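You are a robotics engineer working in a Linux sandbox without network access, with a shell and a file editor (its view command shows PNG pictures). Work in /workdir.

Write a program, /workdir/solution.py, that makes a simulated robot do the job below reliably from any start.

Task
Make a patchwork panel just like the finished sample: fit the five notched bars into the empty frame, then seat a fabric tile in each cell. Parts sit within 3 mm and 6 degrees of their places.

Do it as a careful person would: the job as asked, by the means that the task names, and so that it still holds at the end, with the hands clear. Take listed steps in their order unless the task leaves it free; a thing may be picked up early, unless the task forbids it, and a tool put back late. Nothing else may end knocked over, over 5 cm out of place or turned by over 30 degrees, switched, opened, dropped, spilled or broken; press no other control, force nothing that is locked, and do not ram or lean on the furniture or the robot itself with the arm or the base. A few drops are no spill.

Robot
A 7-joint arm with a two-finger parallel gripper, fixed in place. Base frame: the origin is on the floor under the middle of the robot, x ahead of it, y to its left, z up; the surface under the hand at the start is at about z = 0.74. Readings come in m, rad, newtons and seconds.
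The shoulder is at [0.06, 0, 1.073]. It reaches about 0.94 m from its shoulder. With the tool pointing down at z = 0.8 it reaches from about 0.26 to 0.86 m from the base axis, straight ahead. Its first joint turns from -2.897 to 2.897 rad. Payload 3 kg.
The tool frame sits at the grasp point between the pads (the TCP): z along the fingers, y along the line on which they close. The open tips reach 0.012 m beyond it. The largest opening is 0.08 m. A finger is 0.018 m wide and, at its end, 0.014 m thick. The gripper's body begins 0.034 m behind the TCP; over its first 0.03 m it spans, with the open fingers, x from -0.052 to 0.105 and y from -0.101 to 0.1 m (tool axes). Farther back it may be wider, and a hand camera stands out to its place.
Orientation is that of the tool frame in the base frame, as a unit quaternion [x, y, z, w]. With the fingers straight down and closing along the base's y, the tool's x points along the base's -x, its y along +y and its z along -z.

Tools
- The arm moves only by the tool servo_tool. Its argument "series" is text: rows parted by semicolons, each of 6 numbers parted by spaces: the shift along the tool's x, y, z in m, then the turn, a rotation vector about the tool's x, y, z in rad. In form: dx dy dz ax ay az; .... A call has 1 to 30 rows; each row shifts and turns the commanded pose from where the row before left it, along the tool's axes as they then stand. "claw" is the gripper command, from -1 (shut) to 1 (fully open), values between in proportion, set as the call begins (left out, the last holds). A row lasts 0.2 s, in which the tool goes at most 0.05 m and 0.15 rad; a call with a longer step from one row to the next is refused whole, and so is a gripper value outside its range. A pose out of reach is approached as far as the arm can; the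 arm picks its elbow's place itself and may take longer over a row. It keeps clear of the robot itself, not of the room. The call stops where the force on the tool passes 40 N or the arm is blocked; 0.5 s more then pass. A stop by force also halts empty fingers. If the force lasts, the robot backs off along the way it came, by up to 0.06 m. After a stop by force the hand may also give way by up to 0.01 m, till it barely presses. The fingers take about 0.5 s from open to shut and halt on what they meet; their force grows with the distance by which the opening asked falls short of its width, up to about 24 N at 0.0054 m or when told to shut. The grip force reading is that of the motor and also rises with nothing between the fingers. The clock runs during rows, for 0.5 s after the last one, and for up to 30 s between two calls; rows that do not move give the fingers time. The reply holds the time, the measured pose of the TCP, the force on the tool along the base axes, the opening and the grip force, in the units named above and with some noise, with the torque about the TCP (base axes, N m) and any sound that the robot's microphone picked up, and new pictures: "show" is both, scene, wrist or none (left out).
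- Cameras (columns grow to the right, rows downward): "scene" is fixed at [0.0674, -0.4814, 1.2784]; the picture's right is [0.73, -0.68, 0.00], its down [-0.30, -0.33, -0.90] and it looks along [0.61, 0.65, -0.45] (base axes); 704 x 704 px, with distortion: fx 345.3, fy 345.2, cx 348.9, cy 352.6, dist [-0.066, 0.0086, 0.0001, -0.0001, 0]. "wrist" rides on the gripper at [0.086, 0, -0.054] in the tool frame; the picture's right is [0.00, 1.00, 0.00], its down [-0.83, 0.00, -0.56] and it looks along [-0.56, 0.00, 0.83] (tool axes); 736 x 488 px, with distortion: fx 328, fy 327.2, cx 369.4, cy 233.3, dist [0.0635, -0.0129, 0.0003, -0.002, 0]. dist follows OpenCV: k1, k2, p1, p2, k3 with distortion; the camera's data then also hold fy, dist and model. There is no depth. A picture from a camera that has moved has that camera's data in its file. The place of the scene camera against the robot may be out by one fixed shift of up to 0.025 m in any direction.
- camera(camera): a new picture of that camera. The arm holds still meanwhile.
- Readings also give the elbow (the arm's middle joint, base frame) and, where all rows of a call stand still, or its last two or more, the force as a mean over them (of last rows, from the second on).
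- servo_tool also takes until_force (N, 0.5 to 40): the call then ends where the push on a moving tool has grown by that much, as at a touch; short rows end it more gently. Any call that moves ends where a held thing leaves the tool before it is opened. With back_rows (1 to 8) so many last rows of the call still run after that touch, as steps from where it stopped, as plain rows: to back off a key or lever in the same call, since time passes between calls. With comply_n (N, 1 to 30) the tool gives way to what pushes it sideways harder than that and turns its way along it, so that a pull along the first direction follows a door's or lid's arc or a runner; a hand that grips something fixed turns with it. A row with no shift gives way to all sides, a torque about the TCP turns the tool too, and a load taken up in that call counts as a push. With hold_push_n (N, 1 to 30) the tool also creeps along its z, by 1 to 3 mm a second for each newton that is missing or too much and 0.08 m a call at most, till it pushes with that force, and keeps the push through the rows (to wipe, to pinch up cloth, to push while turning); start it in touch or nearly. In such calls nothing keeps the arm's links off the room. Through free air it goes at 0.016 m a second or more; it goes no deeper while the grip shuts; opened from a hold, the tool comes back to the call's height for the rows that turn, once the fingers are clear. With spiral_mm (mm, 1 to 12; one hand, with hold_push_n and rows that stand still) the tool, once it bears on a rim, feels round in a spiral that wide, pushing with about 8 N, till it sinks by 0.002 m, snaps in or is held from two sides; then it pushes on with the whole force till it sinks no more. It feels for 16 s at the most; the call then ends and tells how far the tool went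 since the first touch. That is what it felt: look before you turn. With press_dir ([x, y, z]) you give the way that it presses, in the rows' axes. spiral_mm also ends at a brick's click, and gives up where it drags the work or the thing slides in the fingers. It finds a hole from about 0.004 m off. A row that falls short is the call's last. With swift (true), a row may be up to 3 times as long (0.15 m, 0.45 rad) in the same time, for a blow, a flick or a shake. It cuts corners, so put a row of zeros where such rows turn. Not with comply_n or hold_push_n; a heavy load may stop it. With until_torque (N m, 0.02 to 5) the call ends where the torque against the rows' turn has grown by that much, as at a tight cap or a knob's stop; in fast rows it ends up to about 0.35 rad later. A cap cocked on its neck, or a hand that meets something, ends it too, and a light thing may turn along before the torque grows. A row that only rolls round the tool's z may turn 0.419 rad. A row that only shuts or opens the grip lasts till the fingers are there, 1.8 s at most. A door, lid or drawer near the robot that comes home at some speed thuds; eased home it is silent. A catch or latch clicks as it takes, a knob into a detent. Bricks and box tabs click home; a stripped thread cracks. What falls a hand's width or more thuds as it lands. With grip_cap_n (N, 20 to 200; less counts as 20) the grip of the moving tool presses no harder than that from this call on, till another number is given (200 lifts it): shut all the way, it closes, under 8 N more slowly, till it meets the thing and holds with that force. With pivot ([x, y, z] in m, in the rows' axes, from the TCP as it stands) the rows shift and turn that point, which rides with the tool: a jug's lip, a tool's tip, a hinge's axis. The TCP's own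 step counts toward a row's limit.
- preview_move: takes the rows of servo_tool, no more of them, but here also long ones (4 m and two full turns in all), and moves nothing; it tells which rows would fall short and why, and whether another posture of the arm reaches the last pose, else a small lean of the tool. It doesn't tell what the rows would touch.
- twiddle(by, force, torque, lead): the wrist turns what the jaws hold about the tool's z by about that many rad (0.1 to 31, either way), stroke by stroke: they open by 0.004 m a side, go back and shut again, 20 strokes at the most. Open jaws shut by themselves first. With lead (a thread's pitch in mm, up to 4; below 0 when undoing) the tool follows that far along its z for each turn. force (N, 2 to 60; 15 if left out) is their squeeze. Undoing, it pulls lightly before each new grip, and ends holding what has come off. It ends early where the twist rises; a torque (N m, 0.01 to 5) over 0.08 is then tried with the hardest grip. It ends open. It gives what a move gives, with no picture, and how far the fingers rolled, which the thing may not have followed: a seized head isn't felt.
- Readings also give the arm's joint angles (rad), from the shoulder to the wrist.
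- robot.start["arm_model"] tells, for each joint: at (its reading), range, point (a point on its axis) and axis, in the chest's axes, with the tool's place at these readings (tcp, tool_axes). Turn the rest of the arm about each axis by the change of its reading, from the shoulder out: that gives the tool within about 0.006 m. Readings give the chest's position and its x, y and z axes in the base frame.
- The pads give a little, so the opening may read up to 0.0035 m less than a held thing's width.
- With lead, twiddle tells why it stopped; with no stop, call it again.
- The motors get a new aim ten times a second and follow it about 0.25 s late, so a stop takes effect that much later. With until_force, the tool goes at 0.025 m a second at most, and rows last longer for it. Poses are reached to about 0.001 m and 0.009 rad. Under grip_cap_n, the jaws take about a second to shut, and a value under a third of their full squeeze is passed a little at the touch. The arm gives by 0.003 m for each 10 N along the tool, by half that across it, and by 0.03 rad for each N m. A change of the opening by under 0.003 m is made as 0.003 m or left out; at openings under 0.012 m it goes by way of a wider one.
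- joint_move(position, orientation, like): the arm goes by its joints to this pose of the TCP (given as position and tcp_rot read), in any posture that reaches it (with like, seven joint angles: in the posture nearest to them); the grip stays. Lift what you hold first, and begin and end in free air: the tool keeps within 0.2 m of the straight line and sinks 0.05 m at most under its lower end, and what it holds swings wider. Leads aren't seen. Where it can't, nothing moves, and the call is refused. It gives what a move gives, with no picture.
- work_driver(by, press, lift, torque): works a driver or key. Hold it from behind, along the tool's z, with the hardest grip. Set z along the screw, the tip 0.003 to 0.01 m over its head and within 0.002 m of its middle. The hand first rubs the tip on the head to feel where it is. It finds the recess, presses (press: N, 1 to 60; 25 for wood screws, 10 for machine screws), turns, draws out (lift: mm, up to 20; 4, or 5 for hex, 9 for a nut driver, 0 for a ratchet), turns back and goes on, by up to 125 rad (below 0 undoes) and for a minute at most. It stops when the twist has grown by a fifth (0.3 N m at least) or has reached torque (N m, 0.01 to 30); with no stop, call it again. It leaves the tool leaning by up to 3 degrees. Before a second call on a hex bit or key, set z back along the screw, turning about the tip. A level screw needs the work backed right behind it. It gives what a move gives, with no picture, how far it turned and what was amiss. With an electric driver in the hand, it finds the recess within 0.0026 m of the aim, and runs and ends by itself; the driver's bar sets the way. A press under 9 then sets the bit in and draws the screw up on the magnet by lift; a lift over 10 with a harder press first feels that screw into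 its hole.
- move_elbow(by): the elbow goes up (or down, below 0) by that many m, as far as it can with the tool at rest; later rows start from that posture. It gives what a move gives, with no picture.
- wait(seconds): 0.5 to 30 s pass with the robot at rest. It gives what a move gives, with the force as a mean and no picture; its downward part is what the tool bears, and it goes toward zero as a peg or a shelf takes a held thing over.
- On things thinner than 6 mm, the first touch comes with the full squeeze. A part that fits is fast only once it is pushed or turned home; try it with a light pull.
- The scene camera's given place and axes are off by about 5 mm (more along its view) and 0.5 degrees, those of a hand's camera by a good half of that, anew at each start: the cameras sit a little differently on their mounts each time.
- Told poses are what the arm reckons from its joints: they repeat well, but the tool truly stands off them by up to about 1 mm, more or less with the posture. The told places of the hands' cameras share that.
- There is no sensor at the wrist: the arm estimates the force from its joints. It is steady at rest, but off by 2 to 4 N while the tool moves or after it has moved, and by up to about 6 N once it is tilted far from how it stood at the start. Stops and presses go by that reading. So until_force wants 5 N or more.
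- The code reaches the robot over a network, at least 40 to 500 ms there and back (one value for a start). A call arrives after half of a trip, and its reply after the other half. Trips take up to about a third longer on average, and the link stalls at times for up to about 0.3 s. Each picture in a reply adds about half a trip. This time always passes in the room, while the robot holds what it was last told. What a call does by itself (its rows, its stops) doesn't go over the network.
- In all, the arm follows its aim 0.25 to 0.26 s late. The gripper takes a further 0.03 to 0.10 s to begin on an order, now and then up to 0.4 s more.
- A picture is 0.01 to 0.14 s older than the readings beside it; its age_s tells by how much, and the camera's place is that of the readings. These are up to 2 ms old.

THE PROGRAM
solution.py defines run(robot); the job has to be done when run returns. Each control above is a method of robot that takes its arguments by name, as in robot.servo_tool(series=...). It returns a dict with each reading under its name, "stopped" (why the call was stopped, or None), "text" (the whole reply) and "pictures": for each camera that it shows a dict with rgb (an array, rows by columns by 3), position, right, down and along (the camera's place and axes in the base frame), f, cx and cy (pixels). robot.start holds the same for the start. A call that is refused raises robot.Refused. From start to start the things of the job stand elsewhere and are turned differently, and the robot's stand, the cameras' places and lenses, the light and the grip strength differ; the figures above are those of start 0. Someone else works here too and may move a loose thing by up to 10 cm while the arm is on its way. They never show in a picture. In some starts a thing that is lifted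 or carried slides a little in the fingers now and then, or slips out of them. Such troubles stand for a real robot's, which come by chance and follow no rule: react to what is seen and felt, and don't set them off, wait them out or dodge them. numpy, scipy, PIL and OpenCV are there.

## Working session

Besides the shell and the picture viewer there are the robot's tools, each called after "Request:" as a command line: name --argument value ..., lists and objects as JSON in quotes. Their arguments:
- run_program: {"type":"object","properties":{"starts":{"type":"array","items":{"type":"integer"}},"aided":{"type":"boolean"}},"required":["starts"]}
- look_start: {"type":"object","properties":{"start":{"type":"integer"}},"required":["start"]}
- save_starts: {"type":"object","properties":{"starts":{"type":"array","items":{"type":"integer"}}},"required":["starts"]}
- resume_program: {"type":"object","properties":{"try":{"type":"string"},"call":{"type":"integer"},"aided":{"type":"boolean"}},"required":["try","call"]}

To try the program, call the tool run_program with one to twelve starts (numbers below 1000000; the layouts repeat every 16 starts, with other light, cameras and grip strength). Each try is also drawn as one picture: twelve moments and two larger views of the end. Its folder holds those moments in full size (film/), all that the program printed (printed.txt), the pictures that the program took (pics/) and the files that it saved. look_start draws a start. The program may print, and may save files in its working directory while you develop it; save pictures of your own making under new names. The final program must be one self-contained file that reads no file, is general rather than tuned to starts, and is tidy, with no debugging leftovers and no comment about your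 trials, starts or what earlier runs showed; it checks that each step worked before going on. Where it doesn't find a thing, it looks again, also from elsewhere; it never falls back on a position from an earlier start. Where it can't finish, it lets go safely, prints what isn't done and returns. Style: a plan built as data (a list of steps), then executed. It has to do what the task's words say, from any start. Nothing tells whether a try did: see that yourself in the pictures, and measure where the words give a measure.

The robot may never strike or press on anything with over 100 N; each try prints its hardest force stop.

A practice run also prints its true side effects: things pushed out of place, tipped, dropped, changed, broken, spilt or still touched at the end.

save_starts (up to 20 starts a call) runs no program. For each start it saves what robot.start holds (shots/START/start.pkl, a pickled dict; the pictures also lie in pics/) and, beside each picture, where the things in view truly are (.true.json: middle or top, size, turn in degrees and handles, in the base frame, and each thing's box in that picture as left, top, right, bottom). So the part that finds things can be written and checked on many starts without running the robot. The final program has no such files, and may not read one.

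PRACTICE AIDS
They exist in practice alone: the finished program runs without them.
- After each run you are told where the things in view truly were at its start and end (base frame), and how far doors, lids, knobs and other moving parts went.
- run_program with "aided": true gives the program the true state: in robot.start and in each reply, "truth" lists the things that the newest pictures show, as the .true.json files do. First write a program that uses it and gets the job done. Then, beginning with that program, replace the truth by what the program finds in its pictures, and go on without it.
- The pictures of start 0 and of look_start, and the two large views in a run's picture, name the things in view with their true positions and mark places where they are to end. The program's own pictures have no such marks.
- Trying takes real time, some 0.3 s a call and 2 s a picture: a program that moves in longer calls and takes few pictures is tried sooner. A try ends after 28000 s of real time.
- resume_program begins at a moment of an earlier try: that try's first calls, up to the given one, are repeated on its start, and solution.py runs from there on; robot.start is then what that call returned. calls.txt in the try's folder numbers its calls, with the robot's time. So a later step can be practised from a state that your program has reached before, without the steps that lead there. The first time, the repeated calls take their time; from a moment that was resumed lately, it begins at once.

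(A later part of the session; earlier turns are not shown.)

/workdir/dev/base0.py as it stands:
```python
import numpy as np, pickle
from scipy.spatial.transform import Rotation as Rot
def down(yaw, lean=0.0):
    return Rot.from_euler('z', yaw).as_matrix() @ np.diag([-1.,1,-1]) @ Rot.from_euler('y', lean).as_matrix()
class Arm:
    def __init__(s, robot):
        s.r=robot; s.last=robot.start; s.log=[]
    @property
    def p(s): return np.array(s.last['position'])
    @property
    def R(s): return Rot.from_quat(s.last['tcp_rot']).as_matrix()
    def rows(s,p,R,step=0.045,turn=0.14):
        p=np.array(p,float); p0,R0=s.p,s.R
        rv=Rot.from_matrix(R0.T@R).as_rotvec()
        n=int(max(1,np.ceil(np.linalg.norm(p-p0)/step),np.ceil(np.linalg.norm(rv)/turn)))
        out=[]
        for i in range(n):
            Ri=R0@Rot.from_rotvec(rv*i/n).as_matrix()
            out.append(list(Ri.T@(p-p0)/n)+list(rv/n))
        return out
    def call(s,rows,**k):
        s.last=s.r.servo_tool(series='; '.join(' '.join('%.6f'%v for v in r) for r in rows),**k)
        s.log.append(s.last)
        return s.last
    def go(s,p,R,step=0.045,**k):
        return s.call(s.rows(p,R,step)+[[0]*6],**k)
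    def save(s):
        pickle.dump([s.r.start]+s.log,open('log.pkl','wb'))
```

View /tmp/a.png

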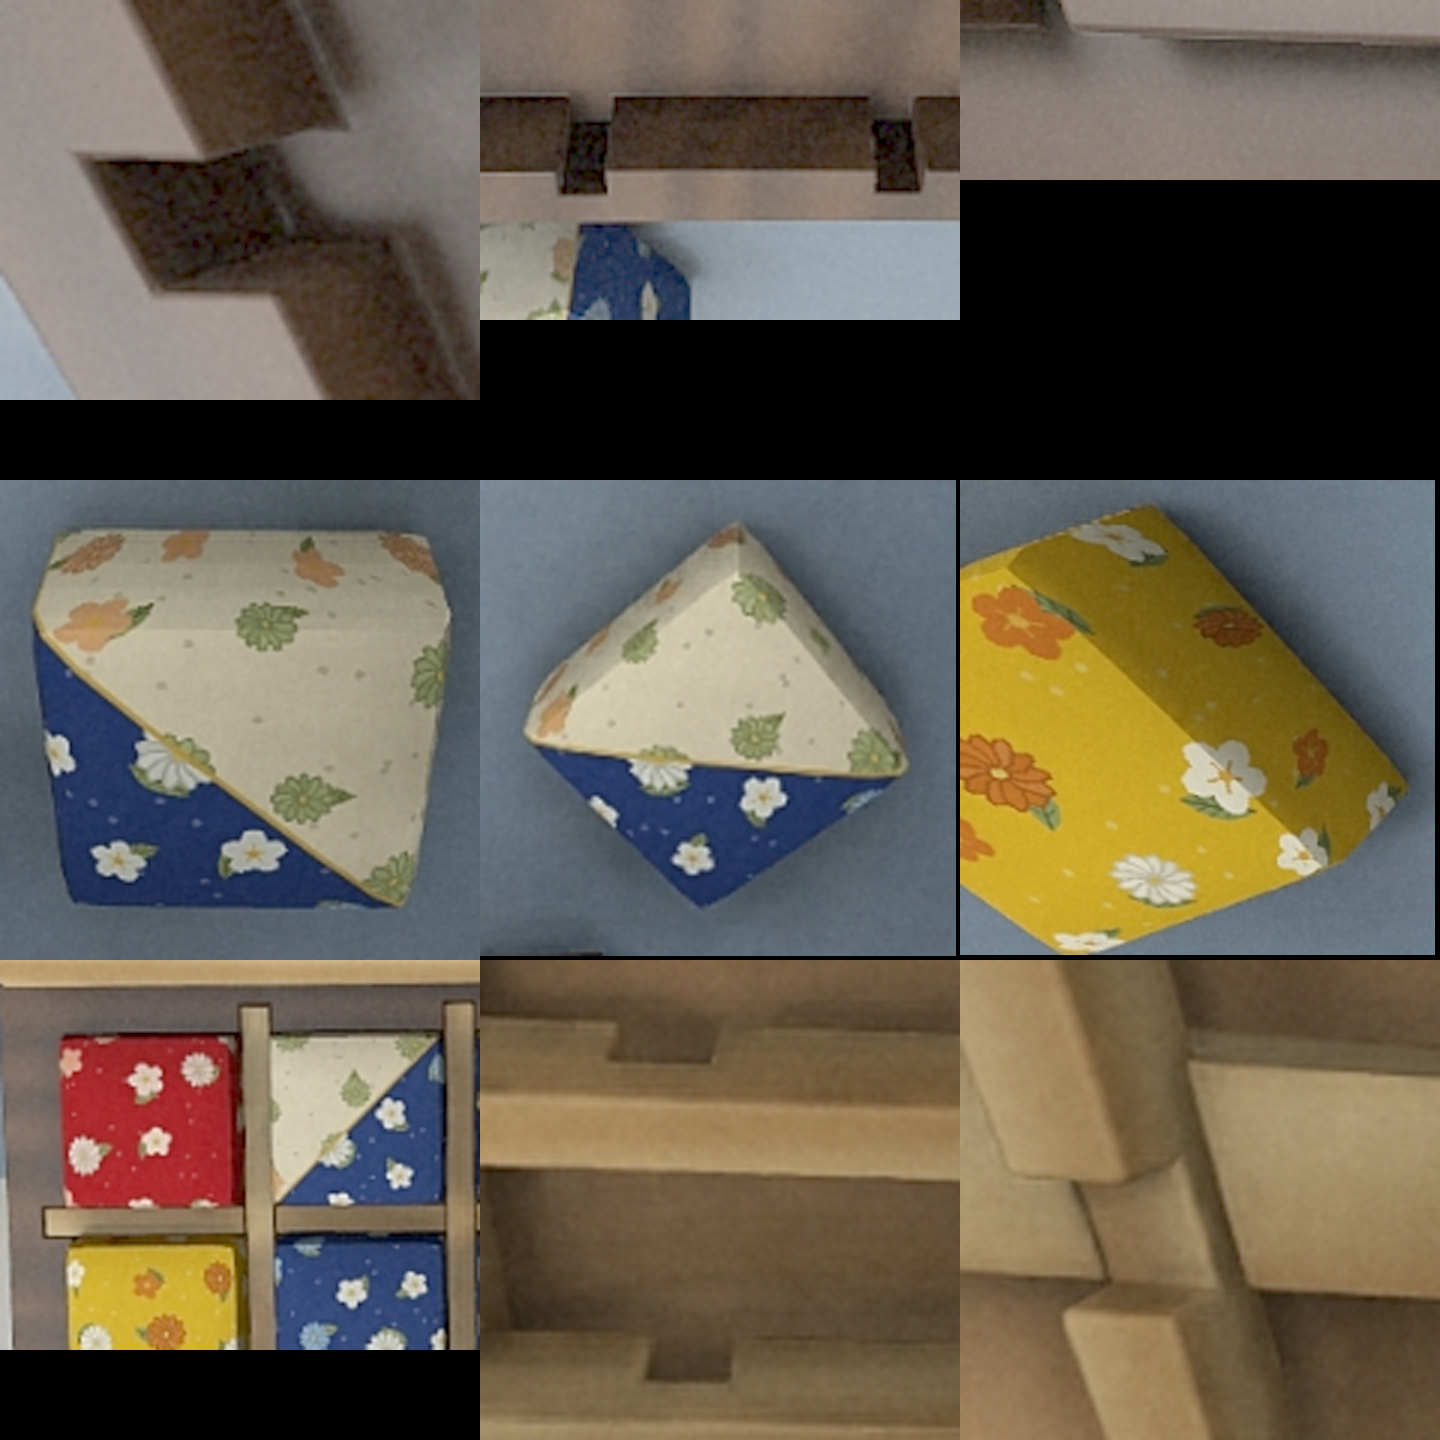

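```bash
cd /workdir; cat > dev/geo.py <<'E'
import numpy as np, cv2, pickle
from scipy.spatial.transform import Rotation as Rot
from scipy.optimize import least_squares
from scipy.ndimage import map_coordinates
def campose(p,corr):
    R=np.array([p['right'],p['down'],p['along']],float).T
    U,_,V=np.linalg.svd(R); R=U@V
    return np.array(p['position'])+R@corr[:3], R@Rot.from_rotvec(corr[3:6]).as_matrix()
def project(p,corr,P):
    c,R=campose(p,corr)
    C=(P-c)@R
    z=np.maximum(C[...,2],1e-3)
    x=C[...,0]/z;y=C[...,1]/z;r2=np.minimum(x*x+y*y,3.0)
    k1,k2,p1,p2,k3=p['dist']
    k=1+r2*(k1+r2*(k2+r2*k3))
    xd=x*k+2*p1*x*y+p2*(r2+2*x*x); yd=y*k+p1*(r2+2*y*y)+2*p2*x*y
    return np.stack([p['f']*xd+p['cx'],p['fy']*yd+p['cy']],-1)
def rays(p,corr,uv):
    c,R=campose(p,corr)
    K=np.array([[p['f'],0,p['cx']],[0,p['fy'],p['cy']],[0,0,1]])
    n=cv2.undistortPointsIter(np.array(uv,float).reshape(-1,1,2),K,np.array(p['dist'],float),None,None,(3,30,1e-9)).reshape(-1,2)
    return c,np.c_[n,np.ones(len(n))]@R.T
def onplane(p,corr,uv,z):
    c,d=rays(p,corr,uv); return c+d*((z-c[2])/d[:,2])[:,None]
def search(img,uv,n,rad):
    t=np.arange(-rad-1,rad+1.01,0.25)
    X=uv[:,None,:]+t[None,:,None]*n[:,None,:]
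    tan=np.c_[-n[:,1],n[:,0]]
    pr=0
    for o in (-1,0,1):
        Y=(X+o*tan[:,None,:]).astype('f4')
        pr=pr+cv2.remap(img,Y[...,0],Y[...,1],cv2.INTER_CUBIC)/3
    g=np.linalg.norm(pr[:,4:]-pr[:,:-4],axis=-1); tt=t[2:-2]
    i=np.clip(np.argmax(g[:,1:-1],1)+1,1,len(tt)-2); a=np.arange(len(i))
    den=g[a,i-1]-2*g[a,i]+g[a,i+1]
    off=np.clip(0.5*(g[a,i-1]-g[a,i+1])/np.where(den<-1e-9,den,-1e9),-1,1)
    return tt[i]+off*0.25,g[a,i]
E
cat > dev/meas_frame.py <<'E'
import sys; sys.path.insert(0,'dev')
from geo import *
L=pickle.load(open('runs/002_start0/log.pkl','rb'))
V=[L[i]['pictures']['wrist'] for i in (5,6,7,8,9,10,14)]
FM=np.zeros((488,736),'u1'); cv2.fillPoly(FM,[np.array([(0,470),(170,318),(246,318),(250,380),(225,425),(170,488),(0,488)]),np.array([(736,450),(575,318),(498,318),(492,380),(520,425),(570,488),(736,488)])],1)
names='x y yaw L W l w s d p zf'.split()
def model(q):
    x,y,yaw,Lo,W,l,w,s,d,p,zf=q[:11]
    E=[]
    def seg(a,b,n,z=0.764,tag=0):
        a=np.array(a);b=np.array(b)
        for t in (np.arange(n)+0.5)/n: E.append((*(a+(b-a)*(0.15+0.7*t if n<5 else 0.04+.92*t)),z,*((b-a)/np.linalg.norm(b-a)),0,tag))
    for sg in (1,-1):
        seg((-Lo/2,sg*W/2),(Lo/2,sg*W/2),40); seg((sg*Lo/2,-W/2),(sg*Lo/2,W/2),30)
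        for c in (-1.5,-.5,.5,1.5): seg((c*p-.023,sg*w/2),(c*p+.023,sg*w/2),8,tag=1); seg((c*p-.023,sg*w/2),(c*p+.023,sg*w/2),8,zf,tag=2)
        for c in (-1,0,1): seg((sg*l/2,c*p-.023),(sg*l/2,c*p+.023),8,tag=1); seg((sg*l/2,c*p-.023),(sg*l/2,c*p+.023),8,zf,tag=2)
        for c in (-1,0,1):
            for e in (1,-1): seg((c*p+e*s/2,sg*w/2),(c*p+e*s/2,sg*(w/2+d)),3,tag=3)
            seg((c*p-s/2,sg*(w/2+d)),(c*p+s/2,sg*(w/2+d)),3,tag=4)
        for c in (-.5,.5):
            for e in (1,-1): seg((sg*l/2,c*p+e*s/2),(sg*(l/2+d),c*p+e*s/2),3,tag=3)
            seg((sg*(l/2+d),c*p-s/2),(sg*(l/2+d),c*p+s/2),3,tag=4)
    E=np.array(E); R=Rot.from_euler('z',yaw).as_matrix()
    return E[:,:3]@R.T+[x,y,0],E[:,3:6]@R.T,E[:,6]
q=np.array([.671,.052,np.radians(-84),.257,.2,.221,.164,.009,.008,.057,.750,0,0,0,0,0,0])
for rad in (10,7,5,3,2,2,2):
    P,D,tag=model(q); obs=[]
    for v in V:
        uv=project(v,q[11:],P); t=project(v,q[11:],P+D*1e-4)-uv; t/=np.linalg.norm(t,axis=1)[:,None]+1e-12; n=np.c_[-t[:,1],t[:,0]]
        ok=(uv[:,0]>6)&(uv[:,0]<730)&(uv[:,1]>6)&(uv[:,1]<482)
        ok[ok]&=FM[uv[ok,1].astype(int),uv[ok,0].astype(int)]==0
        if rad>4: ok&=tag==0
        img=cv2.GaussianBlur(v['rgb'].astype('f4'),(0,0),0.7)
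        o,g=search(img,uv,n,rad); ok&=g>5
        obs.append((ok,uv+o[:,None]*n,n))
    q0=q.copy()
    def res(q):
        P=model(q)[0]
        return np.concatenate([((project(v,q[11:],P[ok])-m[ok])*n[ok]).sum(1) for v,(ok,m,n) in zip(V,obs)]+[(q-q0)*(100 if rad<4 else np.array([0,0,0]+[1e5]*8+[100]*6))])
    r=least_squares(res,q,loss='cauchy',f_scale=0.3 if rad<4 else 1,x_scale=1e-3); q=r.x
    print(rad,len(r.fun),np.median(abs(r.fun)).round(3),dict(zip(names,(q*1000).round(2).tolist())),(q[11:]*1000).round(2))
np.save('/tmp/corr0.npy',q[11:])
P,D,tag=model(q); out=[]
for v in V[:4]:
    im=(255*(v['rgb']/255.)**.6).astype('u1')
    for u in project(v,q[11:],P): cv2.circle(im,(int(u[0]*16),int(u[1]*16)),12,(0,255,0),-1,cv2.LINE_AA,4)
    out.append(im)
cv2.imwrite('/tmp/a.png',np.vstack([np.hstack(out[:2]),np.hstack(out[2:])])[...,::-1])
for v,(ok,m,n) in zip(V,obs):
    e=((project(v,q[11:],P[ok])-m[ok])*n[ok]).sum(1); print(ok.sum(),np.median(abs(e)).round(2))
E
python3 dev/meas_frame.py
```

```text
10 546 0.431 {'x': 669.7, 'y': 51.08, 'yaw': -1467.18, 'L': 257.0, 'W': 200.0, 'l': 221.0, 'w': 164.0, 's': 9.0, 'd': 8.0, 'p': 57.0, 'zf': 750.0} [-0.88  3.16  1.34 -2.73 -0.95 -2.37]
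7 561 0.333 {'x': 669.62, 'y': 50.95, 'yaw': -1467.11, 'L': 257.0, 'W': 200.0, 'l': 221.0, 'w': 164.0, 's': 9.0, 'd': 8.0, 'p': 57.0, 'zf': 750.0} [-0.86  3.52  1.54 -2.13 -1.41 -2.32]
5 559 0.304 {'x': 669.61, 'y': 50.93, 'yaw': -1467.21, 'L': 256.99, 'W': 200.0, 'l': 221.0, 'w': 164.0, 's': 9.0, 'd': 8.0, 'p': 57.0, 'zf': 750.0} [-0.88  3.5   1.54 -2.15 -1.4  -2.33]
3 1829 0.294 {'x': 669.92, 'y': 51.34, 'yaw': -1466.74, 'L': 255.73, 'W': 198.61, 'l': 220.41, 'w': 163.14, 's': 8.91, 'd': 7.96, 'p': 57.01, 'zf': 750.44} [-0.54  2.82  1.87 -3.24 -1.11 -3.16]
2 1857 0.288 {'x': 669.92, 'y': 51.36, 'yaw': -1466.86, 'L': 255.7, 'W': 198.58, 'l': 220.41, 'w': 163.11, 's': 8.91, 'd': 7.97, 'p': 57.01, 'zf': 750.43} [-0.54  2.81  1.86 -3.27 -1.04 -3.2 ]
2 1857 0.296 {'x': 669.92, 'y': 51.37, 'yaw': -1466.91, 'L': 255.69, 'W': 198.57, 'l': 220.41, 'w': 163.1, 's': 8.91, 'd': 7.98, 'p': 57.01, 'zf': 750.42} [-0.54  2.79  1.86 -3.32 -1.   -3.23]
2 1856 0.297 {'x': 669.93, 'y': 51.37, 'yaw': -1466.93, 'L': 255.68, 'W': 198.57, 'l': 220.42, 'w': 163.08, 's': 8.91, 'd': 7.98, 'p': 57.01, 'zf': 750.42} [-0.53  2.79  1.86 -3.34 -0.99 -3.24]
352 0.43
233 0.35
230 0.22
241 0.39
116 0.28
303 0.24
364 0.22
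```

View /tmp/a.png

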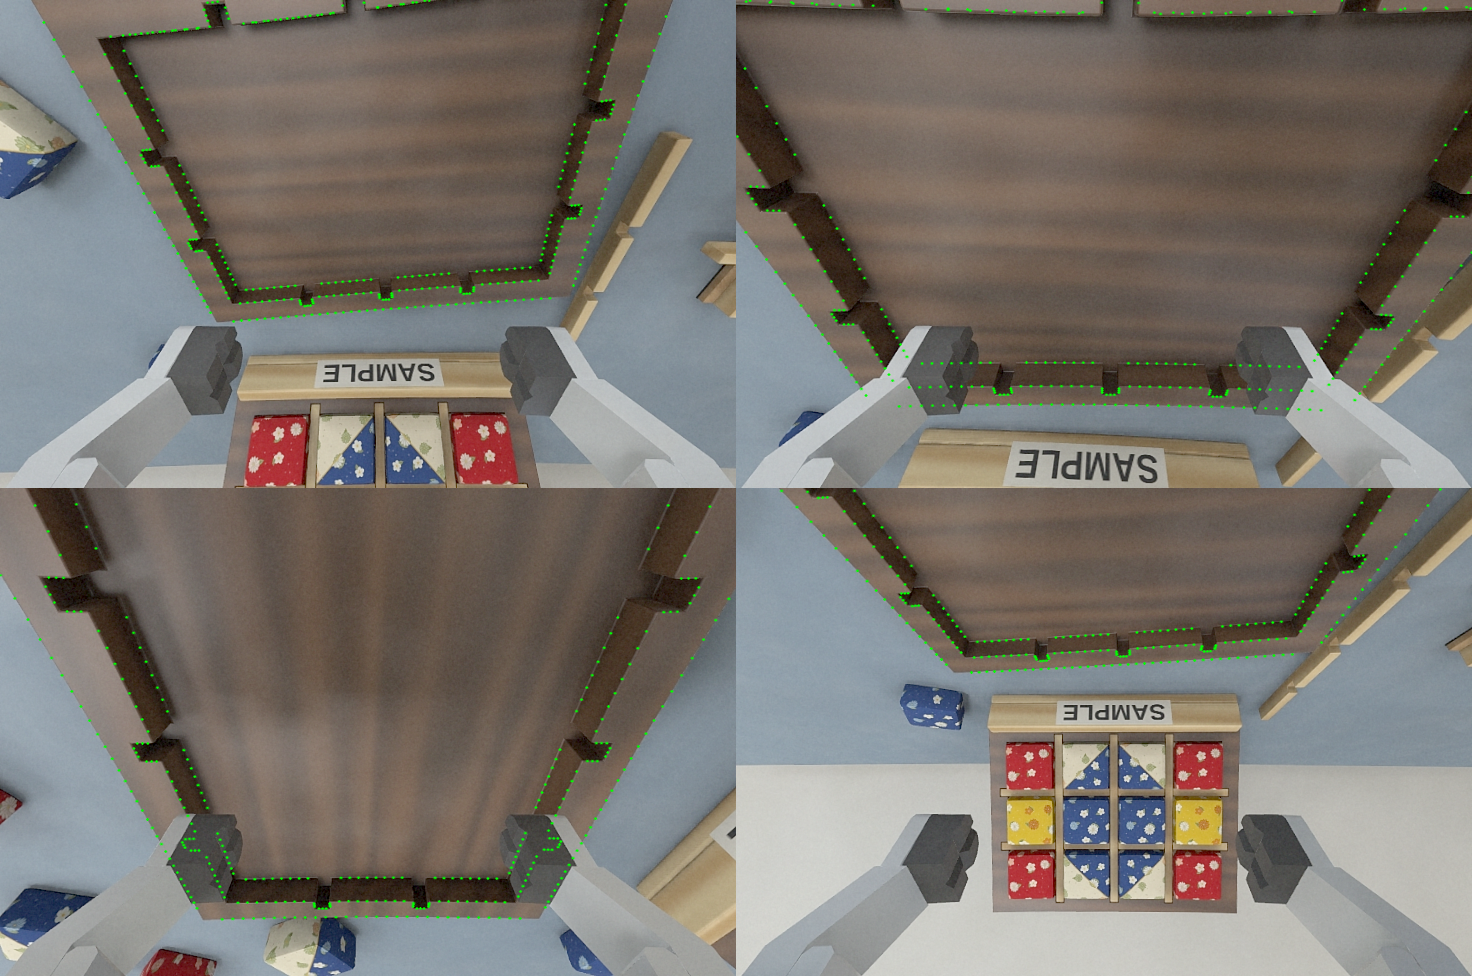

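```bash
cd /workdir; cat dev/base0.py > solution.py; cat >> solution.py <<'E'
def run(robot):
    a=Arm(robot)
    def pr(t,r=None):
        r=r or a.last
        e=Rot.from_matrix(Rot.from_quat(r['tcp_rot']).as_matrix()@down(0).T).as_rotvec()
        print(t,r['position'],np.round(e,4),r['force'],r['torque'],r['gripper_width'],r['gripper_force'],r['stopped'],r['clock'])
    a.go([0.6,0.1,0.86],down(0)); pr('go')
    for i in range(3):
        a.call([[0]*6]); pr('zero')
    for i in range(6):
        a.call([[0.0002,0,0,0,0,0]]); pr('x+.2')
    for i in range(6):
        a.call([[0,0.0002,0,0,0,0]]); pr('y+.2')
    for i in range(4):
        a.call([[0,-0.0005,0,0,0,0]]); pr('y-.5')
    for i in range(5):
        a.call([[0,0,0,0,0,0.002]]); pr('rz+2')
    for i in range(5):
        a.call([[0,0,0,0,0,-0.002]]); pr('rz-2')
    for i in range(5):
        a.call([[0,0,0,0,0.002,0]]); pr('ry+2')
    for i in range(5):
        a.call([[0,0,0.001,0,0,0]]); pr('z+1')
    for i in range(5):
        a.go([0.6,0.1,0.84],down(0)); pr('goto')
    a.call([[0,0,0.002,0,0,0]]*10); pr('z+20')
    a.call([[0,0,-0.002,0,0,0]]*10); pr('z-20')
    a.last=robot.wait(seconds=1); pr('wait')
    print(robot.preview_move(series='-0.3 0 0 0 0 0; -0.1 0 0 0 0 0')['text'])
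    a.go([0.6,0.1,0.86],down(0),claw=-1,show='wrist');pr('shut')
    a.go([0.6,0.1,0.86],down(0),claw=-0.4,show='wrist');pr('-.4')
    a.save()
E
```

```text
(no output)
```

Request:
run_program --starts '[0]'

```text
start 0: the program ran to its end; ended at 58 s after 51 calls; force stops 0; side effects: none; picture: runs/003_start0/film.png
truly, at the start (base frame, m): empty panel frame middle [0.671, 0.052, 0.752], turned -84.0 degrees; long lattice bar middle [0.767, 0.216, 0.747], turned -1.0 degrees; long lattice bar middle [0.724, 0.381, 0.762], turned -92.0 degrees; short lattice bar middle [0.684, 0.383, 0.762], turned -92.0 degrees; short lattice bar middle [0.644, 0.384, 0.762], turned -92.0 degrees; short lattice bar middle [0.604, 0.386, 0.762], turned -92.0 degrees; red fabric tile middle [0.512, -0.323, 0.752], turned -147.0 degrees; two-colour fabric tile middle [0.483, -0.127, 0.752], turned 163.0 degrees; two-colour fabric tile middle [0.648, -0.149, 0.752], turned 127.0 degrees; red fabric tile middle [0.537, -0.215, 0.752], turned -29.0 degrees; yellow fabric tile middle [0.408, 0.3, 0.752], turned 22.0 degrees; blue fabric tile middle [0.865, -0.121, 0.752], turned -108.0 degrees; blue fabric tile middle [0.43, 0.406, 0.752], turned -1.0 degrees; yellow fabric tile middle [0.338, -0.085, 0.752], turned -165.0 degrees; red fabric tile middle [0.468, -0.011, 0.752], turned -57.0 degrees; two-colour fabric tile middle [0.502, 0.194, 0.752], turned 130.0 degrees
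truly, at the end (base frame, m): empty panel frame middle [0.671, 0.052, 0.752], turned -84.0 degrees; long lattice bar middle [0.767, 0.216, 0.747], turned -1.0 degrees; long lattice bar middle [0.724, 0.381, 0.762], turned -92.0 degrees; short lattice bar middle [0.684, 0.383, 0.762], turned -92.0 degrees; short lattice bar middle [0.644, 0.384, 0.762], turned -92.0 degrees; short lattice bar middle [0.604, 0.386, 0.762], turned -92.0 degrees; red fabric tile middle [0.512, -0.323, 0.752], turned -147.0 degrees; two-colour fabric tile middle [0.483, -0.127, 0.752], turned 163.0 degrees; two-colour fabric tile middle [0.648, -0.149, 0.752], turned 127.0 degrees; red fabric tile middle [0.537, -0.215, 0.752], turned -29.0 degrees; yellow fabric tile middle [0.408, 0.3, 0.752], turned 22.0 degrees; blue fabric tile middle [0.865, -0.121, 0.752], turned -108.0 degrees; blue fabric tile middle [0.43, 0.406, 0.752], turned -1.0 degrees; yellow fabric tile middle [0.338, -0.085, 0.752], turned -165.0 degrees; red fabric tile middle [0.468, -0.011, 0.752], turned -57.0 degrees; two-colour fabric tile middle [0.502, 0.194, 0.752], turned 130.0 degrees
-0.008] [-0.1, -0.6, 0.5] [0.07, 0.0, 0.06] 0.08 0.0 None 29.6
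rz-2 [0.5996, 0.0991, 0.8594] [0.    0.002 0.002] [0.4, -0.2, 0.8] [-0.03, 0.04, 0.07] 0.08 0.0 None 30.5
rz-2 [0.5996, 0.0992, 0.8595] [0.    0.002 0.002] [0.3, -0.2, 0.7] [-0.03, 0.03, 0.07] 0.08 0.1 None 31.5
ry+2 [0.5996, 0.0992, 0.8595] [0.    0.002 0.002] [0.4, -0.2, 0.6] [-0.04, 0.05, 0.07] 0.08 0.1 None 32.5
ry+2 [0.5996, 0.0991, 0.8595] [0.    0.002 0.002] [0.4, -0.3, 0.7] [-0.02, 0.05, 0.07] 0.08 0.0 None 33.6
ry+2 [0.5996, 0.0991, 0.8595] [0.    0.002 0.002] [0.3, -0.3, 0.6] [-0.03, 0.03, 0.07] 0.08 0.2 None 34.6
ry+2 [0.5996, 0.0992, 0.8595] [0.    0.002 0.002] [0.1, -0.3, 0.5] [-0.02, 0.02, 0.07] 0.08 0.1 None 35.5
ry+2 [0.5995, 0.0992, 0.8595] [0.    0.01  0.002] [0.0, 0.4, 0.5] [-0.05, 0.06, 0.03] 0.08 0.0 None 36.6
z+1 [0.5997, 0.0992, 0.8585] [0.    0.008 0.   ] [-0.5, 0.3, 1.2] [0.04, 0.07, 0.03] 0.08 0.0 None 37.5
z+1 [0.5994, 0.0992, 0.8576] [0.    0.008 0.   ] [-0.4, 0.2, 2.2] [0.08, 0.03, 0.0] 0.08 0.1 None 38.5
z+1 [0.5996, 0.0993, 0.8566] [0.    0.008 0.   ] [0.3, 0.0, 2.4] [0.1, 0.09, -0.06] 0.08 0.1 None 39.5
z+1 [0.5996, 0.0993, 0.8554] [0.   0.01 0.  ] [0.5, -0.3, 2.9] [0.17, 0.15, 0.02] 0.08 0.0 None 40.5
z+1 [0.5996, 0.0991, 0.8545] [0.   0.01 0.  ] [0.9, 0.0, 2.1] [0.08, 0.18, 0.0] 0.08 0.1 None 41.5
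goto [0.5996, 0.1003, 0.8397] [ 0.    -0.004  0.002] [2.1, -0.2, 0.5] [0.05, 0.31, -0.07] 0.08 0.0 None 42.6
goto [0.5999, 0.1, 0.8399] [0.    0.006 0.002] [1.5, 0.4, -0.5] [0.07, 0.16, -0.04] 0.08 0.0 None 43.8
goto [0.6, 0.1, 0.84] [0.    0.006 0.002] [1.3, 0.3, -0.4] [0.08, 0.14, -0.04] 0.08 0.0 None 45.0
goto [0.6, 0.1, 0.8402] [ 0.    -0.008 -0.008] [0.9, -0.6, 0.8] [0.08, 0.15, -0.04] 0.08 0.1 None 46.1
goto [0.5995, 0.0999, 0.84] [0.    0.002 0.002] [1.4, 0.3, 0.3] [0.0, 0.17, -0.02] 0.08 0.0 None 47.3
z+20 [0.6, 0.0996, 0.8199] [0.    0.002 0.002] [0.3, 1.0, 2.7] [-0.11, 0.11, -0.03] 0.08 0.0 None 50.1
z-20 [0.5997, 0.0998, 0.8399] [0.    0.002 0.002] [0.6, 0.5, 0.2] [-0.02, -0.03, -0.04] 0.08 0.1 None 52.9
wait [0.5997, 0.0998, 0.8397] [0.    0.002 0.002] [0.5, 0.4, 0.2] [-0.01, -0.04, -0.03] 0.08 0.1 None 54.6
would fall short: row 1, 2 (row 1: the arm is stretched; short by 0.04 m and 0.0 rad; no clear posture reaches the last pose from here)
shut [0.6002, 0.1001, 0.8602] [ 0.    -0.002  0.002] [0.0, 0.1, 2.6] [0.07, -0.02, 0.0] 0.0 17.1 None 56.6
-.4 [0.6002, 0.1001, 0.8601] [ 0.    -0.002  0.002] [0.0, -0.1, 2.6] [0.09, -0.01, -0.01] 0.0239 0.0 None 57.9
```

```bash
cd /workdir; cat runs/003*/printed.txt; python3 - <<'E'
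import pickle,numpy as np
from scipy.spatial.transform import Rotation as Rot
L=pickle.load(open('runs/002_start0/log.pkl','rb'))
L=L[:6]+[pickle.load(open(f'shots/{s}/start.pkl','rb')) for s in range(1,8)]
for r in L:
    p=r['pictures']['wrist']; R=Rot.from_quat(r['tcp_rot']).as_matrix()
    print((R.T@(p['position']-np.array(r['position']))).round(4),(R.T@p['right']).round(4),(R.T@p['along']).round(4),p['cx'],p['cy'],p['f'],p['fy'],p['dist'],p['age_s'])
E
```

```text
go [0.6003, 0.1001, 0.8596] [0.    0.002 0.002] [-0.6, -0.1, 1.7] [0.07, -0.07, -0.04] 0.08 0.1 None 3.1
zero [0.6002, 0.1002, 0.8596] [0.    0.002 0.002] [-0.8, -0.2, 1.6] [0.08, -0.08, -0.03] 0.08 0.0 None 4.0
zero [0.6003, 0.1002, 0.8596] [0.    0.002 0.002] [-0.7, -0.3, 1.5] [0.1, -0.08, -0.03] 0.08 0.0 None 5.0
zero [0.6003, 0.1002, 0.8596] [0.    0.002 0.002] [-0.6, -0.2, 1.5] [0.08, -0.06, -0.03] 0.08 0.1 None 6.0
x+.2 [0.6003, 0.1002, 0.8596] [0.    0.002 0.002] [-0.7, 0.0, 1.7] [0.07, -0.08, -0.03] 0.08 0.1 None 7.0
x+.2 [0.6003, 0.1002, 0.8596] [0.    0.002 0.002] [-0.7, -0.2, 1.6] [0.09, -0.07, -0.02] 0.08 0.0 None 8.0
x+.2 [0.6003, 0.1002, 0.8596] [0.    0.002 0.002] [-0.6, -0.2, 1.6] [0.09, -0.07, -0.02] 0.08 0.0 None 8.9
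x+.2 [0.5994, 0.1008, 0.8596] [0.    0.002 0.   ] [-0.4, -0.1, 1.7] [0.09, -0.06, -0.03] 0.08 0.0 None 10.1
x+.2 [0.5998, 0.1004, 0.8595] [0.    0.002 0.   ] [-0.1, -0.5, 1.5] [0.14, -0.02, -0.06] 0.08 0.1 None 11.1
x+.2 [0.5998, 0.1004, 0.8595] [0.    0.002 0.   ] [0.0, -0.6, 1.5] [0.14, -0.01, -0.06] 0.08 0.0 None 12.0
y+.2 [0.5998, 0.1004, 0.8595] [0.    0.002 0.   ] [0.0, -0.5, 1.4] [0.13, 0.0, -0.06] 0.08 0.1 None 13.0
y+.2 [0.5993, 0.1008, 0.8595] [0.    0.002 0.002] [-0.3, -0.8, 1.7] [0.05, -0.05, -0.02] 0.08 0.2 None 13.9
y+.2 [0.5993, 0.1006, 0.8594] [0.    0.002 0.   ] [-0.5, -0.6, 1.7] [0.03, -0.06, -0.02] 0.08 0.1 None 14.9
y+.2 [0.5993, 0.1006, 0.8594] [0.    0.002 0.   ] [-0.3, -0.8, 1.9] [0.06, -0.05, -0.02] 0.08 0.1 None 15.9
y+.2 [0.5993, 0.1006, 0.8594] [0.    0.002 0.   ] [-0.4, -0.6, 1.8] [0.03, -0.05, -0.02] 0.08 0.1 None 16.9
y+.2 [0.599, 0.1013, 0.8594] [0.    0.002 0.002] [-0.3, -0.6, 2.0] [0.03, 0.04, -0.02] 0.08 0.1 None 17.8
y-.5 [0.5996, 0.1006, 0.8594] [0.    0.002 0.   ] [-0.6, -0.6, 1.7] [0.11, 0.0, -0.05] 0.08 0.0 None 18.8
y-.5 [0.5995, 0.1007, 0.8594] [0.    0.002 0.002] [-0.6, -0.6, 1.7] [0.11, -0.01, -0.05] 0.08 0.0 None 19.7
y-.5 [0.5989, 0.0998, 0.8594] [0.    0.002 0.002] [-0.7, -0.3, 1.3] [0.05, -0.06, -0.03] 0.08 0.1 None 20.7
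y-.5 [0.5996, 0.099, 0.8594] [0.    0.002 0.   ] [-0.9, -0.9, 0.8] [0.12, -0.08, 0.03] 0.08 0.1 None 21.7
rz+2 [0.5996, 0.0991, 0.8594] [0.    0.002 0.   ] [-0.7, -1.0, 0.8] [0.15, -0.06, 0.03] 0.08 0.1 None 22.7
rz+2 [0.5996, 0.0991, 0.8594] [0.    0.002 0.   ] [-0.9, -1.1, 0.8] [0.15, -0.08, 0.03] 0.08 0.1 None 23.7
rz+2 [0.5996, 0.0992, 0.8595] [ 0.     0.002 -0.008] [0.0, -0.6, 0.6] [0.06, 0.01, 0.06] 0.08 0.0 None 24.7
rz+2 [0.5996, 0.0991, 0.8594] [ 0.     0.002 -0.008] [-0.1, -0.5, 0.7] [0.05, 0.0, 0.06] 0.08 0.1 None 25.6
rz+2 [0.5996, 0.0991, 0.8594] [ 0.     0.002 -0.008] [-0.1, -0.4, 0.5] [0.04, 0.0, 0.06] 0.08 0.0 None 26.6
rz-2 [0.5996, 0.0991, 0.8595] [ 0.     0.002 -0.008] [-0.1, -0.6, 0.6] [0.06, 0.0, 0.06] 0.08 0.0 None 27.6
rz-2 [0.5996, 0.0991, 0.8595] [ 0.     0.002 -0.008] [-0.1, -0.3, 0.5] [0.04, 0.0, 0.06] 0.08 0.0 None 28.6
rz-2 [0.5996, 0.0991, 0.8595] [ 0.     0.002 -0.008] [-0.1, -0.6, 0.5] [0.07, 0.0, 0.06] 0.08 0.0 None 29.6
rz-2 [0.5996, 0.0991, 0.8594] [0.    0.002 0.002] [0.4, -0.2, 0.8] [-0.03, 0.04, 0.07] 0.08 0.0 None 30.5
rz-2 [0.5996, 0.0992, 0.8595] [0.    0.002 0.002] [0.3, -0.2, 0.7] [-0.03, 0.03, 0.07] 0.08 0.1 None 31.5
ry+2 [0.5996, 0.0992, 0.8595] [0.    0.002 0.002] [0.4, -0.2, 0.6] [-0.04, 0.05, 0.07] 0.08 0.1 None 32.5
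ry+2 [0.5996, 0.0991, 0.8595] [0.    0.002 0.002] [0.4, -0.3, 0.7] [-0.02, 0.05, 0.07] 0.08 0.0 None 33.6
ry+2 [0.5996, 0.0991, 0.8595] [0.    0.002 0.002] [0.3, -0.3, 0.6] [-0.03, 0.03, 0.07] 0.08 0.2 None 34.6
ry+2 [0.5996, 0.0992, 0.8595] [0.    0.002 0.002] [0.1, -0.3, 0.5] [-0.02, 0.02, 0.07] 0.08 0.1 None 35.5
ry+2 [0.5995, 0.0992, 0.8595] [0.    0.01  0.002] [0.0, 0.4, 0.5] [-0.05, 0.06, 0.03] 0.08 0.0 None 36.6
z+1 [0.5997, 0.0992, 0.8585] [0.    0.008 0.   ] [-0.5, 0.3, 1.2] [0.04, 0.07, 0.03] 0.08 0.0 None 37.5
z+1 [0.5994, 0.0992, 0.8576] [0.    0.008 0.   ] [-0.4, 0.2, 2.2] [0.08, 0.03, 0.0] 0.08 0.1 None 38.5
z+1 [0.5996, 0.0993, 0.8566] [0.    0.008 0.   ] [0.3, 0.0, 2.4] [0.1, 0.09, -0.06] 0.08 0.1 None 39.5
z+1 [0.5996, 0.0993, 0.8554] [0.   0.01 0.  ] [0.5, -0.3, 2.9] [0.17, 0.15, 0.02] 0.08 0.0 None 40.5
z+1 [0.5996, 0.0991, 0.8545] [0.   0.01 0.  ] [0.9, 0.0, 2.1] [0.08, 0.18, 0.0] 0.08 0.1 None 41.5
goto [0.5996, 0.1003, 0.8397] [ 0.    -0.004  0.002] [2.1, -0.2, 0.5] [0.05, 0.31, -0.07] 0.08 0.0 None 42.6
goto [0.5999, 0.1, 0.8399] [0.    0.006 0.002] [1.5, 0.4, -0.5] [0.07, 0.16, -0.04] 0.08 0.0 None 43.8
goto [0.6, 0.1, 0.84] [0.    0.006 0.002] [1.3, 0.3, -0.4] [0.08, 0.14, -0.04] 0.08 0.0 None 45.0
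goto [0.6, 0.1, 0.8402] [ 0.    -0.008 -0.008] [0.9, -0.6, 0.8] [0.08, 0.15, -0.04] 0.08 0.1 None 46.1
goto [0.5995, 0.0999, 0.84] [0.    0.002 0.002] [1.4, 0.3, 0.3] [0.0, 0.17, -0.02] 0.08 0.0 None 47.3
z+20 [0.6, 0.0996, 0.8199] [0.    0.002 0.002] [0.3, 1.0, 2.7] [-0.11, 0.11, -0.03] 0.08 0.0 None 50.1
z-20 [0.5997, 0.0998, 0.8399] [0.    0.002 0.002] [0.6, 0.5, 0.2] [-0.02, -0.03, -0.04] 0.08 0.1 None 52.9
wait [0.5997, 0.0998, 0.8397] [0.    0.002 0.002] [0.5, 0.4, 0.2] [-0.01, -0.04, -0.03] 0.08 0.1 None 54.6
would fall short: row 1, 2 (row 1: the arm is stretched; short by 0.04 m and 0.0 rad; no clear posture reaches the last pose from here)
shut [0.6002, 0.1001, 0.8602] [ 0.    -0.002  0.002] [0.0, 0.1, 2.6] [0.07, -0.02, 0.0] 0.0 17.1 None 56.6
-.4 [0.6002, 0.1001, 0.8601] [ 0.    -0.002  0.002] [0.0, -0.1, 2.6] [0.09, -0.01, -0.01] 0.0239 0.0 None 57.9
[ 0.0863  0.0001 -0.053 ] [0.e+00 1.e+00 9.e-04] [-5.618e-01 -8.000e-04  8.272e-01] 369.4 233.3 328.0 327.2 [ 0.0635 -0.0129  0.0003 -0.002   0.    ] 0.044
[ 0.0863 -0.0001 -0.0531] [-2.e-04  1.e+00  8.e-04] [-5.618e-01 -7.000e-04  8.273e-01] 369.4 233.3 328.0 327.2 [ 0.0635 -0.0129  0.0003 -0.002   0.    ] 0.042
[ 0.0865  0.     -0.0533] [-8.e-04  1.e+00  6.e-04] [-0.5629 -0.0009  0.8266] 369.4 233.3 328.0 327.2 [ 0.0635 -0.0129  0.0003 -0.002   0.    ] 0.041
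[ 0.0858 -0.     -0.0533] [-1.0000e-03  1.0001e+00 -7.0000e-04] [-0.5608 -0.      0.828 ] 369.4 233.3 328.0 327.2 [ 0.0635 -0.0129  0.0003 -0.002   0.    ] 0.033
[ 0.0861  0.0002 -0.0533] [-1.4e-03  1.0e+00 -4.0e-04] [-5.608e-01 -5.000e-04  8.279e-01] 369.4 233.3 328.0 327.2 [ 0.0635 -0.0129  0.0003 -0.002   0.    ] 0.049
[ 0.0862  0.0002 -0.0532] [-3.0e-04  1.0e+00  1.2e-03] [-0.5626 -0.0011  0.8268] 369.4 233.3 328.0 327.2 [ 0.0635 -0.0129  0.0003 -0.002   0.    ] 0.051
[ 0.0864  0.0001 -0.0532] [-7.e-04  1.e+00 -6.e-04] [-5.611e-01  1.000e-04  8.278e-01] 369.4 233.3 328.0 327.2 [ 0.0635 -0.0129  0.0003 -0.002   0.    ] 0.037
[ 0.0863 -0.0001 -0.0532] [-3.e-04  1.e+00 -0.e+00] [-5.622e-01 -1.000e-04  8.269e-01] 369.4 233.3 328.0 327.2 [ 0.0635 -0.0129  0.0003 -0.002   0.    ] 0.037
[ 0.0861  0.     -0.0529] [ 1.1e-03  1.0e+00 -5.0e-04] [-0.5623  0.001   0.827 ] 369.4 233.3 328.0 327.2 [ 0.0635 -0.0129  0.0003 -0.002   0.    ] 0.022
[ 0.0862 -0.0003 -0.0533] [ 0.0013  1.     -0.0013] [-0.5614  0.0018  0.8277] 369.4 233.3 328.0 327.2 [ 0.0635 -0.0129  0.0003 -0.002   0.    ] 0.04
[ 0.0863  0.0001 -0.0534] [2.0e-04 1.0e+00 1.3e-03] [-0.5625 -0.0009  0.8267] 369.4 233.3 328.0 327.2 [ 0.0635 -0.0129  0.0003 -0.002   0.    ] 0.034
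[ 0.0863  0.     -0.0532] [2.e-04 1.e+00 1.e-04] [-0.5621  0.      0.827 ] 369.4 233.3 328.0 327.2 [ 0.0635 -0.0129  0.0003 -0.002   0.    ] 0.119
[ 0.086  -0.0002 -0.0532] [ 0.0023  1.     -0.0013] [-0.5629  0.0022  0.8265] 369.4 233.3 328.0 327.2 [ 0.0635 -0.0129  0.0003 -0.002   0.    ] 0.086
```

```bash
cd /workdir; cat dev/base0.py > solution.py; cat >> solution.py <<'E'
def run(robot):
    a=Arm(robot)
    def v(p,yaw,lean=0,show='wrist',**k):
        r=a.go(p,down(np.radians(yaw),np.radians(lean)),show=show,**k)
        print(len(a.log),p,yaw,lean,'->',r['position'],r['stopped'],r['joint angles'],r['force'],r['gripper_width'],r['gripper_force'],r['clock'])
        return r
    v([0.45,0.0,1.15],0,show='none')
    v([0.32,-0.29,1.24],37,show='scene')
    v([0.32,-0.29,1.24],-53,show='scene')
    v([0.32,-0.29,1.24],-53,show='scene',claw=-1)
    v([0.32,-0.29,1.24],127,show='scene',claw=-1)
    v([0.32,-0.29,1.24],37,show='scene',claw=-1)
    v([0.32,-0.29,1.15],37,show='scene',claw=1)
    v([0.5,0.0,0.95],0,show='none')
    # easel from the sides
    v([0.75,-0.2,0.95],50,-20)
    v([0.80,-0.22,0.90],70,-20)
    v([0.7,0.0,1.0],0,-20)
    v([0.75,0.3,0.95],-50,-20)
    v([0.78,0.32,0.90],-60,-20)
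    # tile from low
    v([0.5,0.2,0.9],0,0,show='none')
    v([0.43,0.406,0.83],0,0,show='none')
    v([0.43,0.406,0.785],0,-15)
    v([0.43,0.406,0.79],0,-25)
    v([0.43,0.406,0.80],45,-20)
    v([0.43,0.406,0.79],0,0)
    v([0.43,0.406,0.769],0,0)
    v([0.43,0.406,0.769],0,0,claw=-1)
    v([0.43,0.406,0.80],0,0)
    v([0.43,0.406,0.77],0,0)
    v([0.43,0.406,0.77],0,0,claw=1)
    v([0.43,0.406,0.757],0,0)
    v([0.43,0.406,0.757],0,0,claw=-1)
    v([0.43,0.406,0.80],0,0)
    v([0.43,0.406,0.758],0,0)
    v([0.43,0.406,0.758],0,0,claw=1)
    v([0.43,0.406,0.85],0,0)
    a.save()
E
```

```text
(no output)
```

Request:
run_program --starts '[0]' --aided true

```text
start 0: the program ran to its end; ended at 66 s after 30 calls; force stops 0; side effects: none; picture: runs/004_start0/film.png
truly, at the start (base frame, m): empty panel frame middle [0.671, 0.052, 0.752], turned -84.0 degrees; long lattice bar middle [0.767, 0.216, 0.747], turned -1.0 degrees; long lattice bar middle [0.724, 0.381, 0.762], turned -92.0 degrees; short lattice bar middle [0.684, 0.383, 0.762], turned -92.0 degrees; short lattice bar middle [0.644, 0.384, 0.762], turned -92.0 degrees; short lattice bar middle [0.604, 0.386, 0.762], turned -92.0 degrees; red fabric tile middle [0.512, -0.323, 0.752], turned -147.0 degrees; two-colour fabric tile middle [0.483, -0.127, 0.752], turned 163.0 degrees; two-colour fabric tile middle [0.648, -0.149, 0.752], turned 127.0 degrees; red fabric tile middle [0.537, -0.215, 0.752], turned -29.0 degrees; yellow fabric tile middle [0.408, 0.3, 0.752], turned 22.0 degrees; blue fabric tile middle [0.865, -0.121, 0.752], turned -108.0 degrees; blue fabric tile middle [0.43, 0.406, 0.752], turned -1.0 degrees; yellow fabric tile middle [0.338,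 -0.085, 0.752], turned -165.0 degrees; red fabric tile middle [0.468, -0.011, 0.752], turned -57.0 degrees; two-colour fabric tile middle [0.502, 0.194, 0.752], turned 130.0 degrees
truly, at the end (base frame, m): empty panel frame middle [0.671, 0.052, 0.752], turned -84.0 degrees; long lattice bar middle [0.767, 0.216, 0.747], turned -1.0 degrees; long lattice bar middle [0.724, 0.381, 0.762], turned -92.0 degrees; short lattice bar middle [0.684, 0.383, 0.762], turned -92.0 degrees; short lattice bar middle [0.644, 0.384, 0.762], turned -92.0 degrees; short lattice bar middle [0.604, 0.386, 0.762], turned -92.0 degrees; red fabric tile middle [0.512, -0.323, 0.752], turned -147.0 degrees; two-colour fabric tile middle [0.483, -0.127, 0.752], turned 163.0 degrees; two-colour fabric tile middle [0.648, -0.149, 0.752], turned 127.0 degrees; red fabric tile middle [0.537, -0.215, 0.752], turned -29.0 degrees; yellow fabric tile middle [0.408, 0.3, 0.752], turned 22.0 degrees; blue fabric tile middle [0.865, -0.121, 0.752], turned -108.0 degrees; blue fabric tile middle [0.429, 0.406, 0.752], turned 0.0 degrees; yellow fabric tile middle [0.338, -0.085, 0.752], turned -165.0 degrees; red fabric tile middle [0.468, -0.011, 0.752], turned -57.0 degrees; two-colour fabric tile middle [0.502, 0.194, 0.752], turned 130.0 degrees
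83, 1.3, -1.738, 1.707, 1.838] [0.9, 0.3, -0.1] 0.08 0.1 37.3
14 [0.5, 0.2, 0.9] 0 0 -> [0.5001, 0.2001, 0.8993] None [2.093, -1.436, -1.527, 2.334, -1.447, 1.506, 1.286] [-0.8, 1.4, 0.1] 0.08 0.0 39.8
15 [0.43, 0.406, 0.83] 0 0 -> [0.4299, 0.406, 0.8292] None [2.69, -1.429, -1.712, 2.105, -1.522, 1.379, 1.642] [1.2, 0.9, 0.5] 0.08 0.3 41.9
16 [0.43, 0.406, 0.785] 0 -15 -> [0.4292, 0.4059, 0.7851] None [2.735, -1.37, -1.836, 2.182, -1.813, 1.295, 1.819] [-2.0, 2.4, 1.1] 0.08 0.0 43.3
17 [0.43, 0.406, 0.79] 0 -25 -> [0.4305, 0.4064, 0.7908] None [2.745, -1.347, -1.841, 2.244, -1.997, 1.353, 1.941] [0.3, 0.5, 0.0] 0.08 0.0 44.8
18 [0.43, 0.406, 0.8] 45 -20 -> [0.4307, 0.4058, 0.7999] None [2.608, -1.347, -1.866, 2.264, -1.906, 1.014, 1.058] [0.4, 3.7, -0.9] 0.08 0.0 47.1
19 [0.43, 0.406, 0.79] 0 0 -> [0.4292, 0.4059, 0.7896] None [2.719, -1.41, -1.812, 2.089, -1.55, 1.283, 1.651] [-0.6, 0.5, 3.3] 0.08 0.0 49.6
20 [0.43, 0.406, 0.769] 0 0 -> [0.4302, 0.406, 0.7687] None [2.735, -1.429, -1.852, 2.07, -1.58, 1.255, 1.642] [1.3, 1.2, 2.7] 0.08 0.1 50.9
21 [0.43, 0.406, 0.769] 0 0 -> [0.4303, 0.4059, 0.7687] None [2.735, -1.428, -1.852, 2.07, -1.58, 1.255, 1.642] [1.2, 1.1, 3.0] 0.0471 23.4 52.7
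22 [0.43, 0.406, 0.8] 0 0 -> [0.43, 0.4061, 0.8003] None [2.716, -1.391, -1.798, 2.093, -1.525, 1.286, 1.646] [-0.7, -0.2, 0.4] 0.0471 24.3 54.0
23 [0.43, 0.406, 0.77] 0 0 -> [0.4296, 0.4055, 0.7698] None [2.738, -1.431, -1.847, 2.068, -1.58, 1.276, 1.644] [1.5, 1.5, 0.2] 0.0471 24.4 55.3
24 [0.43, 0.406, 0.77] 0 0 -> [0.4302, 0.4065, 0.7703] None [2.73, -1.436, -1.847, 2.073, -1.585, 1.26, 1.648] [2.0, 0.8, 1.2] 0.08 0.2 56.6
25 [0.43, 0.406, 0.757] 0 0 -> [0.4298, 0.4059, 0.7574] None [2.742, -1.445, -1.871, 2.061, -1.6, 1.25, 1.649] [0.8, 1.3, 2.3] 0.08 0.0 57.9
26 [0.43, 0.406, 0.757] 0 0 -> [0.43, 0.4058, 0.7573] None [2.742, -1.445, -1.871, 2.061, -1.6, 1.25, 1.649] [1.0, 1.3, 2.2] 0.0474 24.1 59.8
27 [0.43, 0.406, 0.8] 0 0 -> [0.43, 0.4057, 0.7999] None [2.716, -1.395, -1.796, 2.093, -1.527, 1.292, 1.642] [0.3, 0.4, 1.7] 0.0474 24.1 61.0
28 [0.43, 0.406, 0.758] 0 0 -> [0.4299, 0.4059, 0.7577] None [2.738, -1.449, -1.869, 2.061, -1.597, 1.246, 1.635] [0.4, 0.3, -0.2] 0.0474 23.8 62.4
29 [0.43, 0.406, 0.758] 0 0 -> [0.4307, 0.4069, 0.758] None [2.745, -1.445, -1.869, 2.058, -1.599, 1.251, 1.648] [1.2, -1.4, 0.7] 0.08 0.1 63.6
30 [0.43, 0.406, 0.85] 0 0 -> [0.4299, 0.4054, 0.8507] None [2.686, -1.356, -1.696, 2.112, -1.449, 1.356, 1.632] [2.9, 0.7, 0.0] 0.08 0.1 65.3
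```

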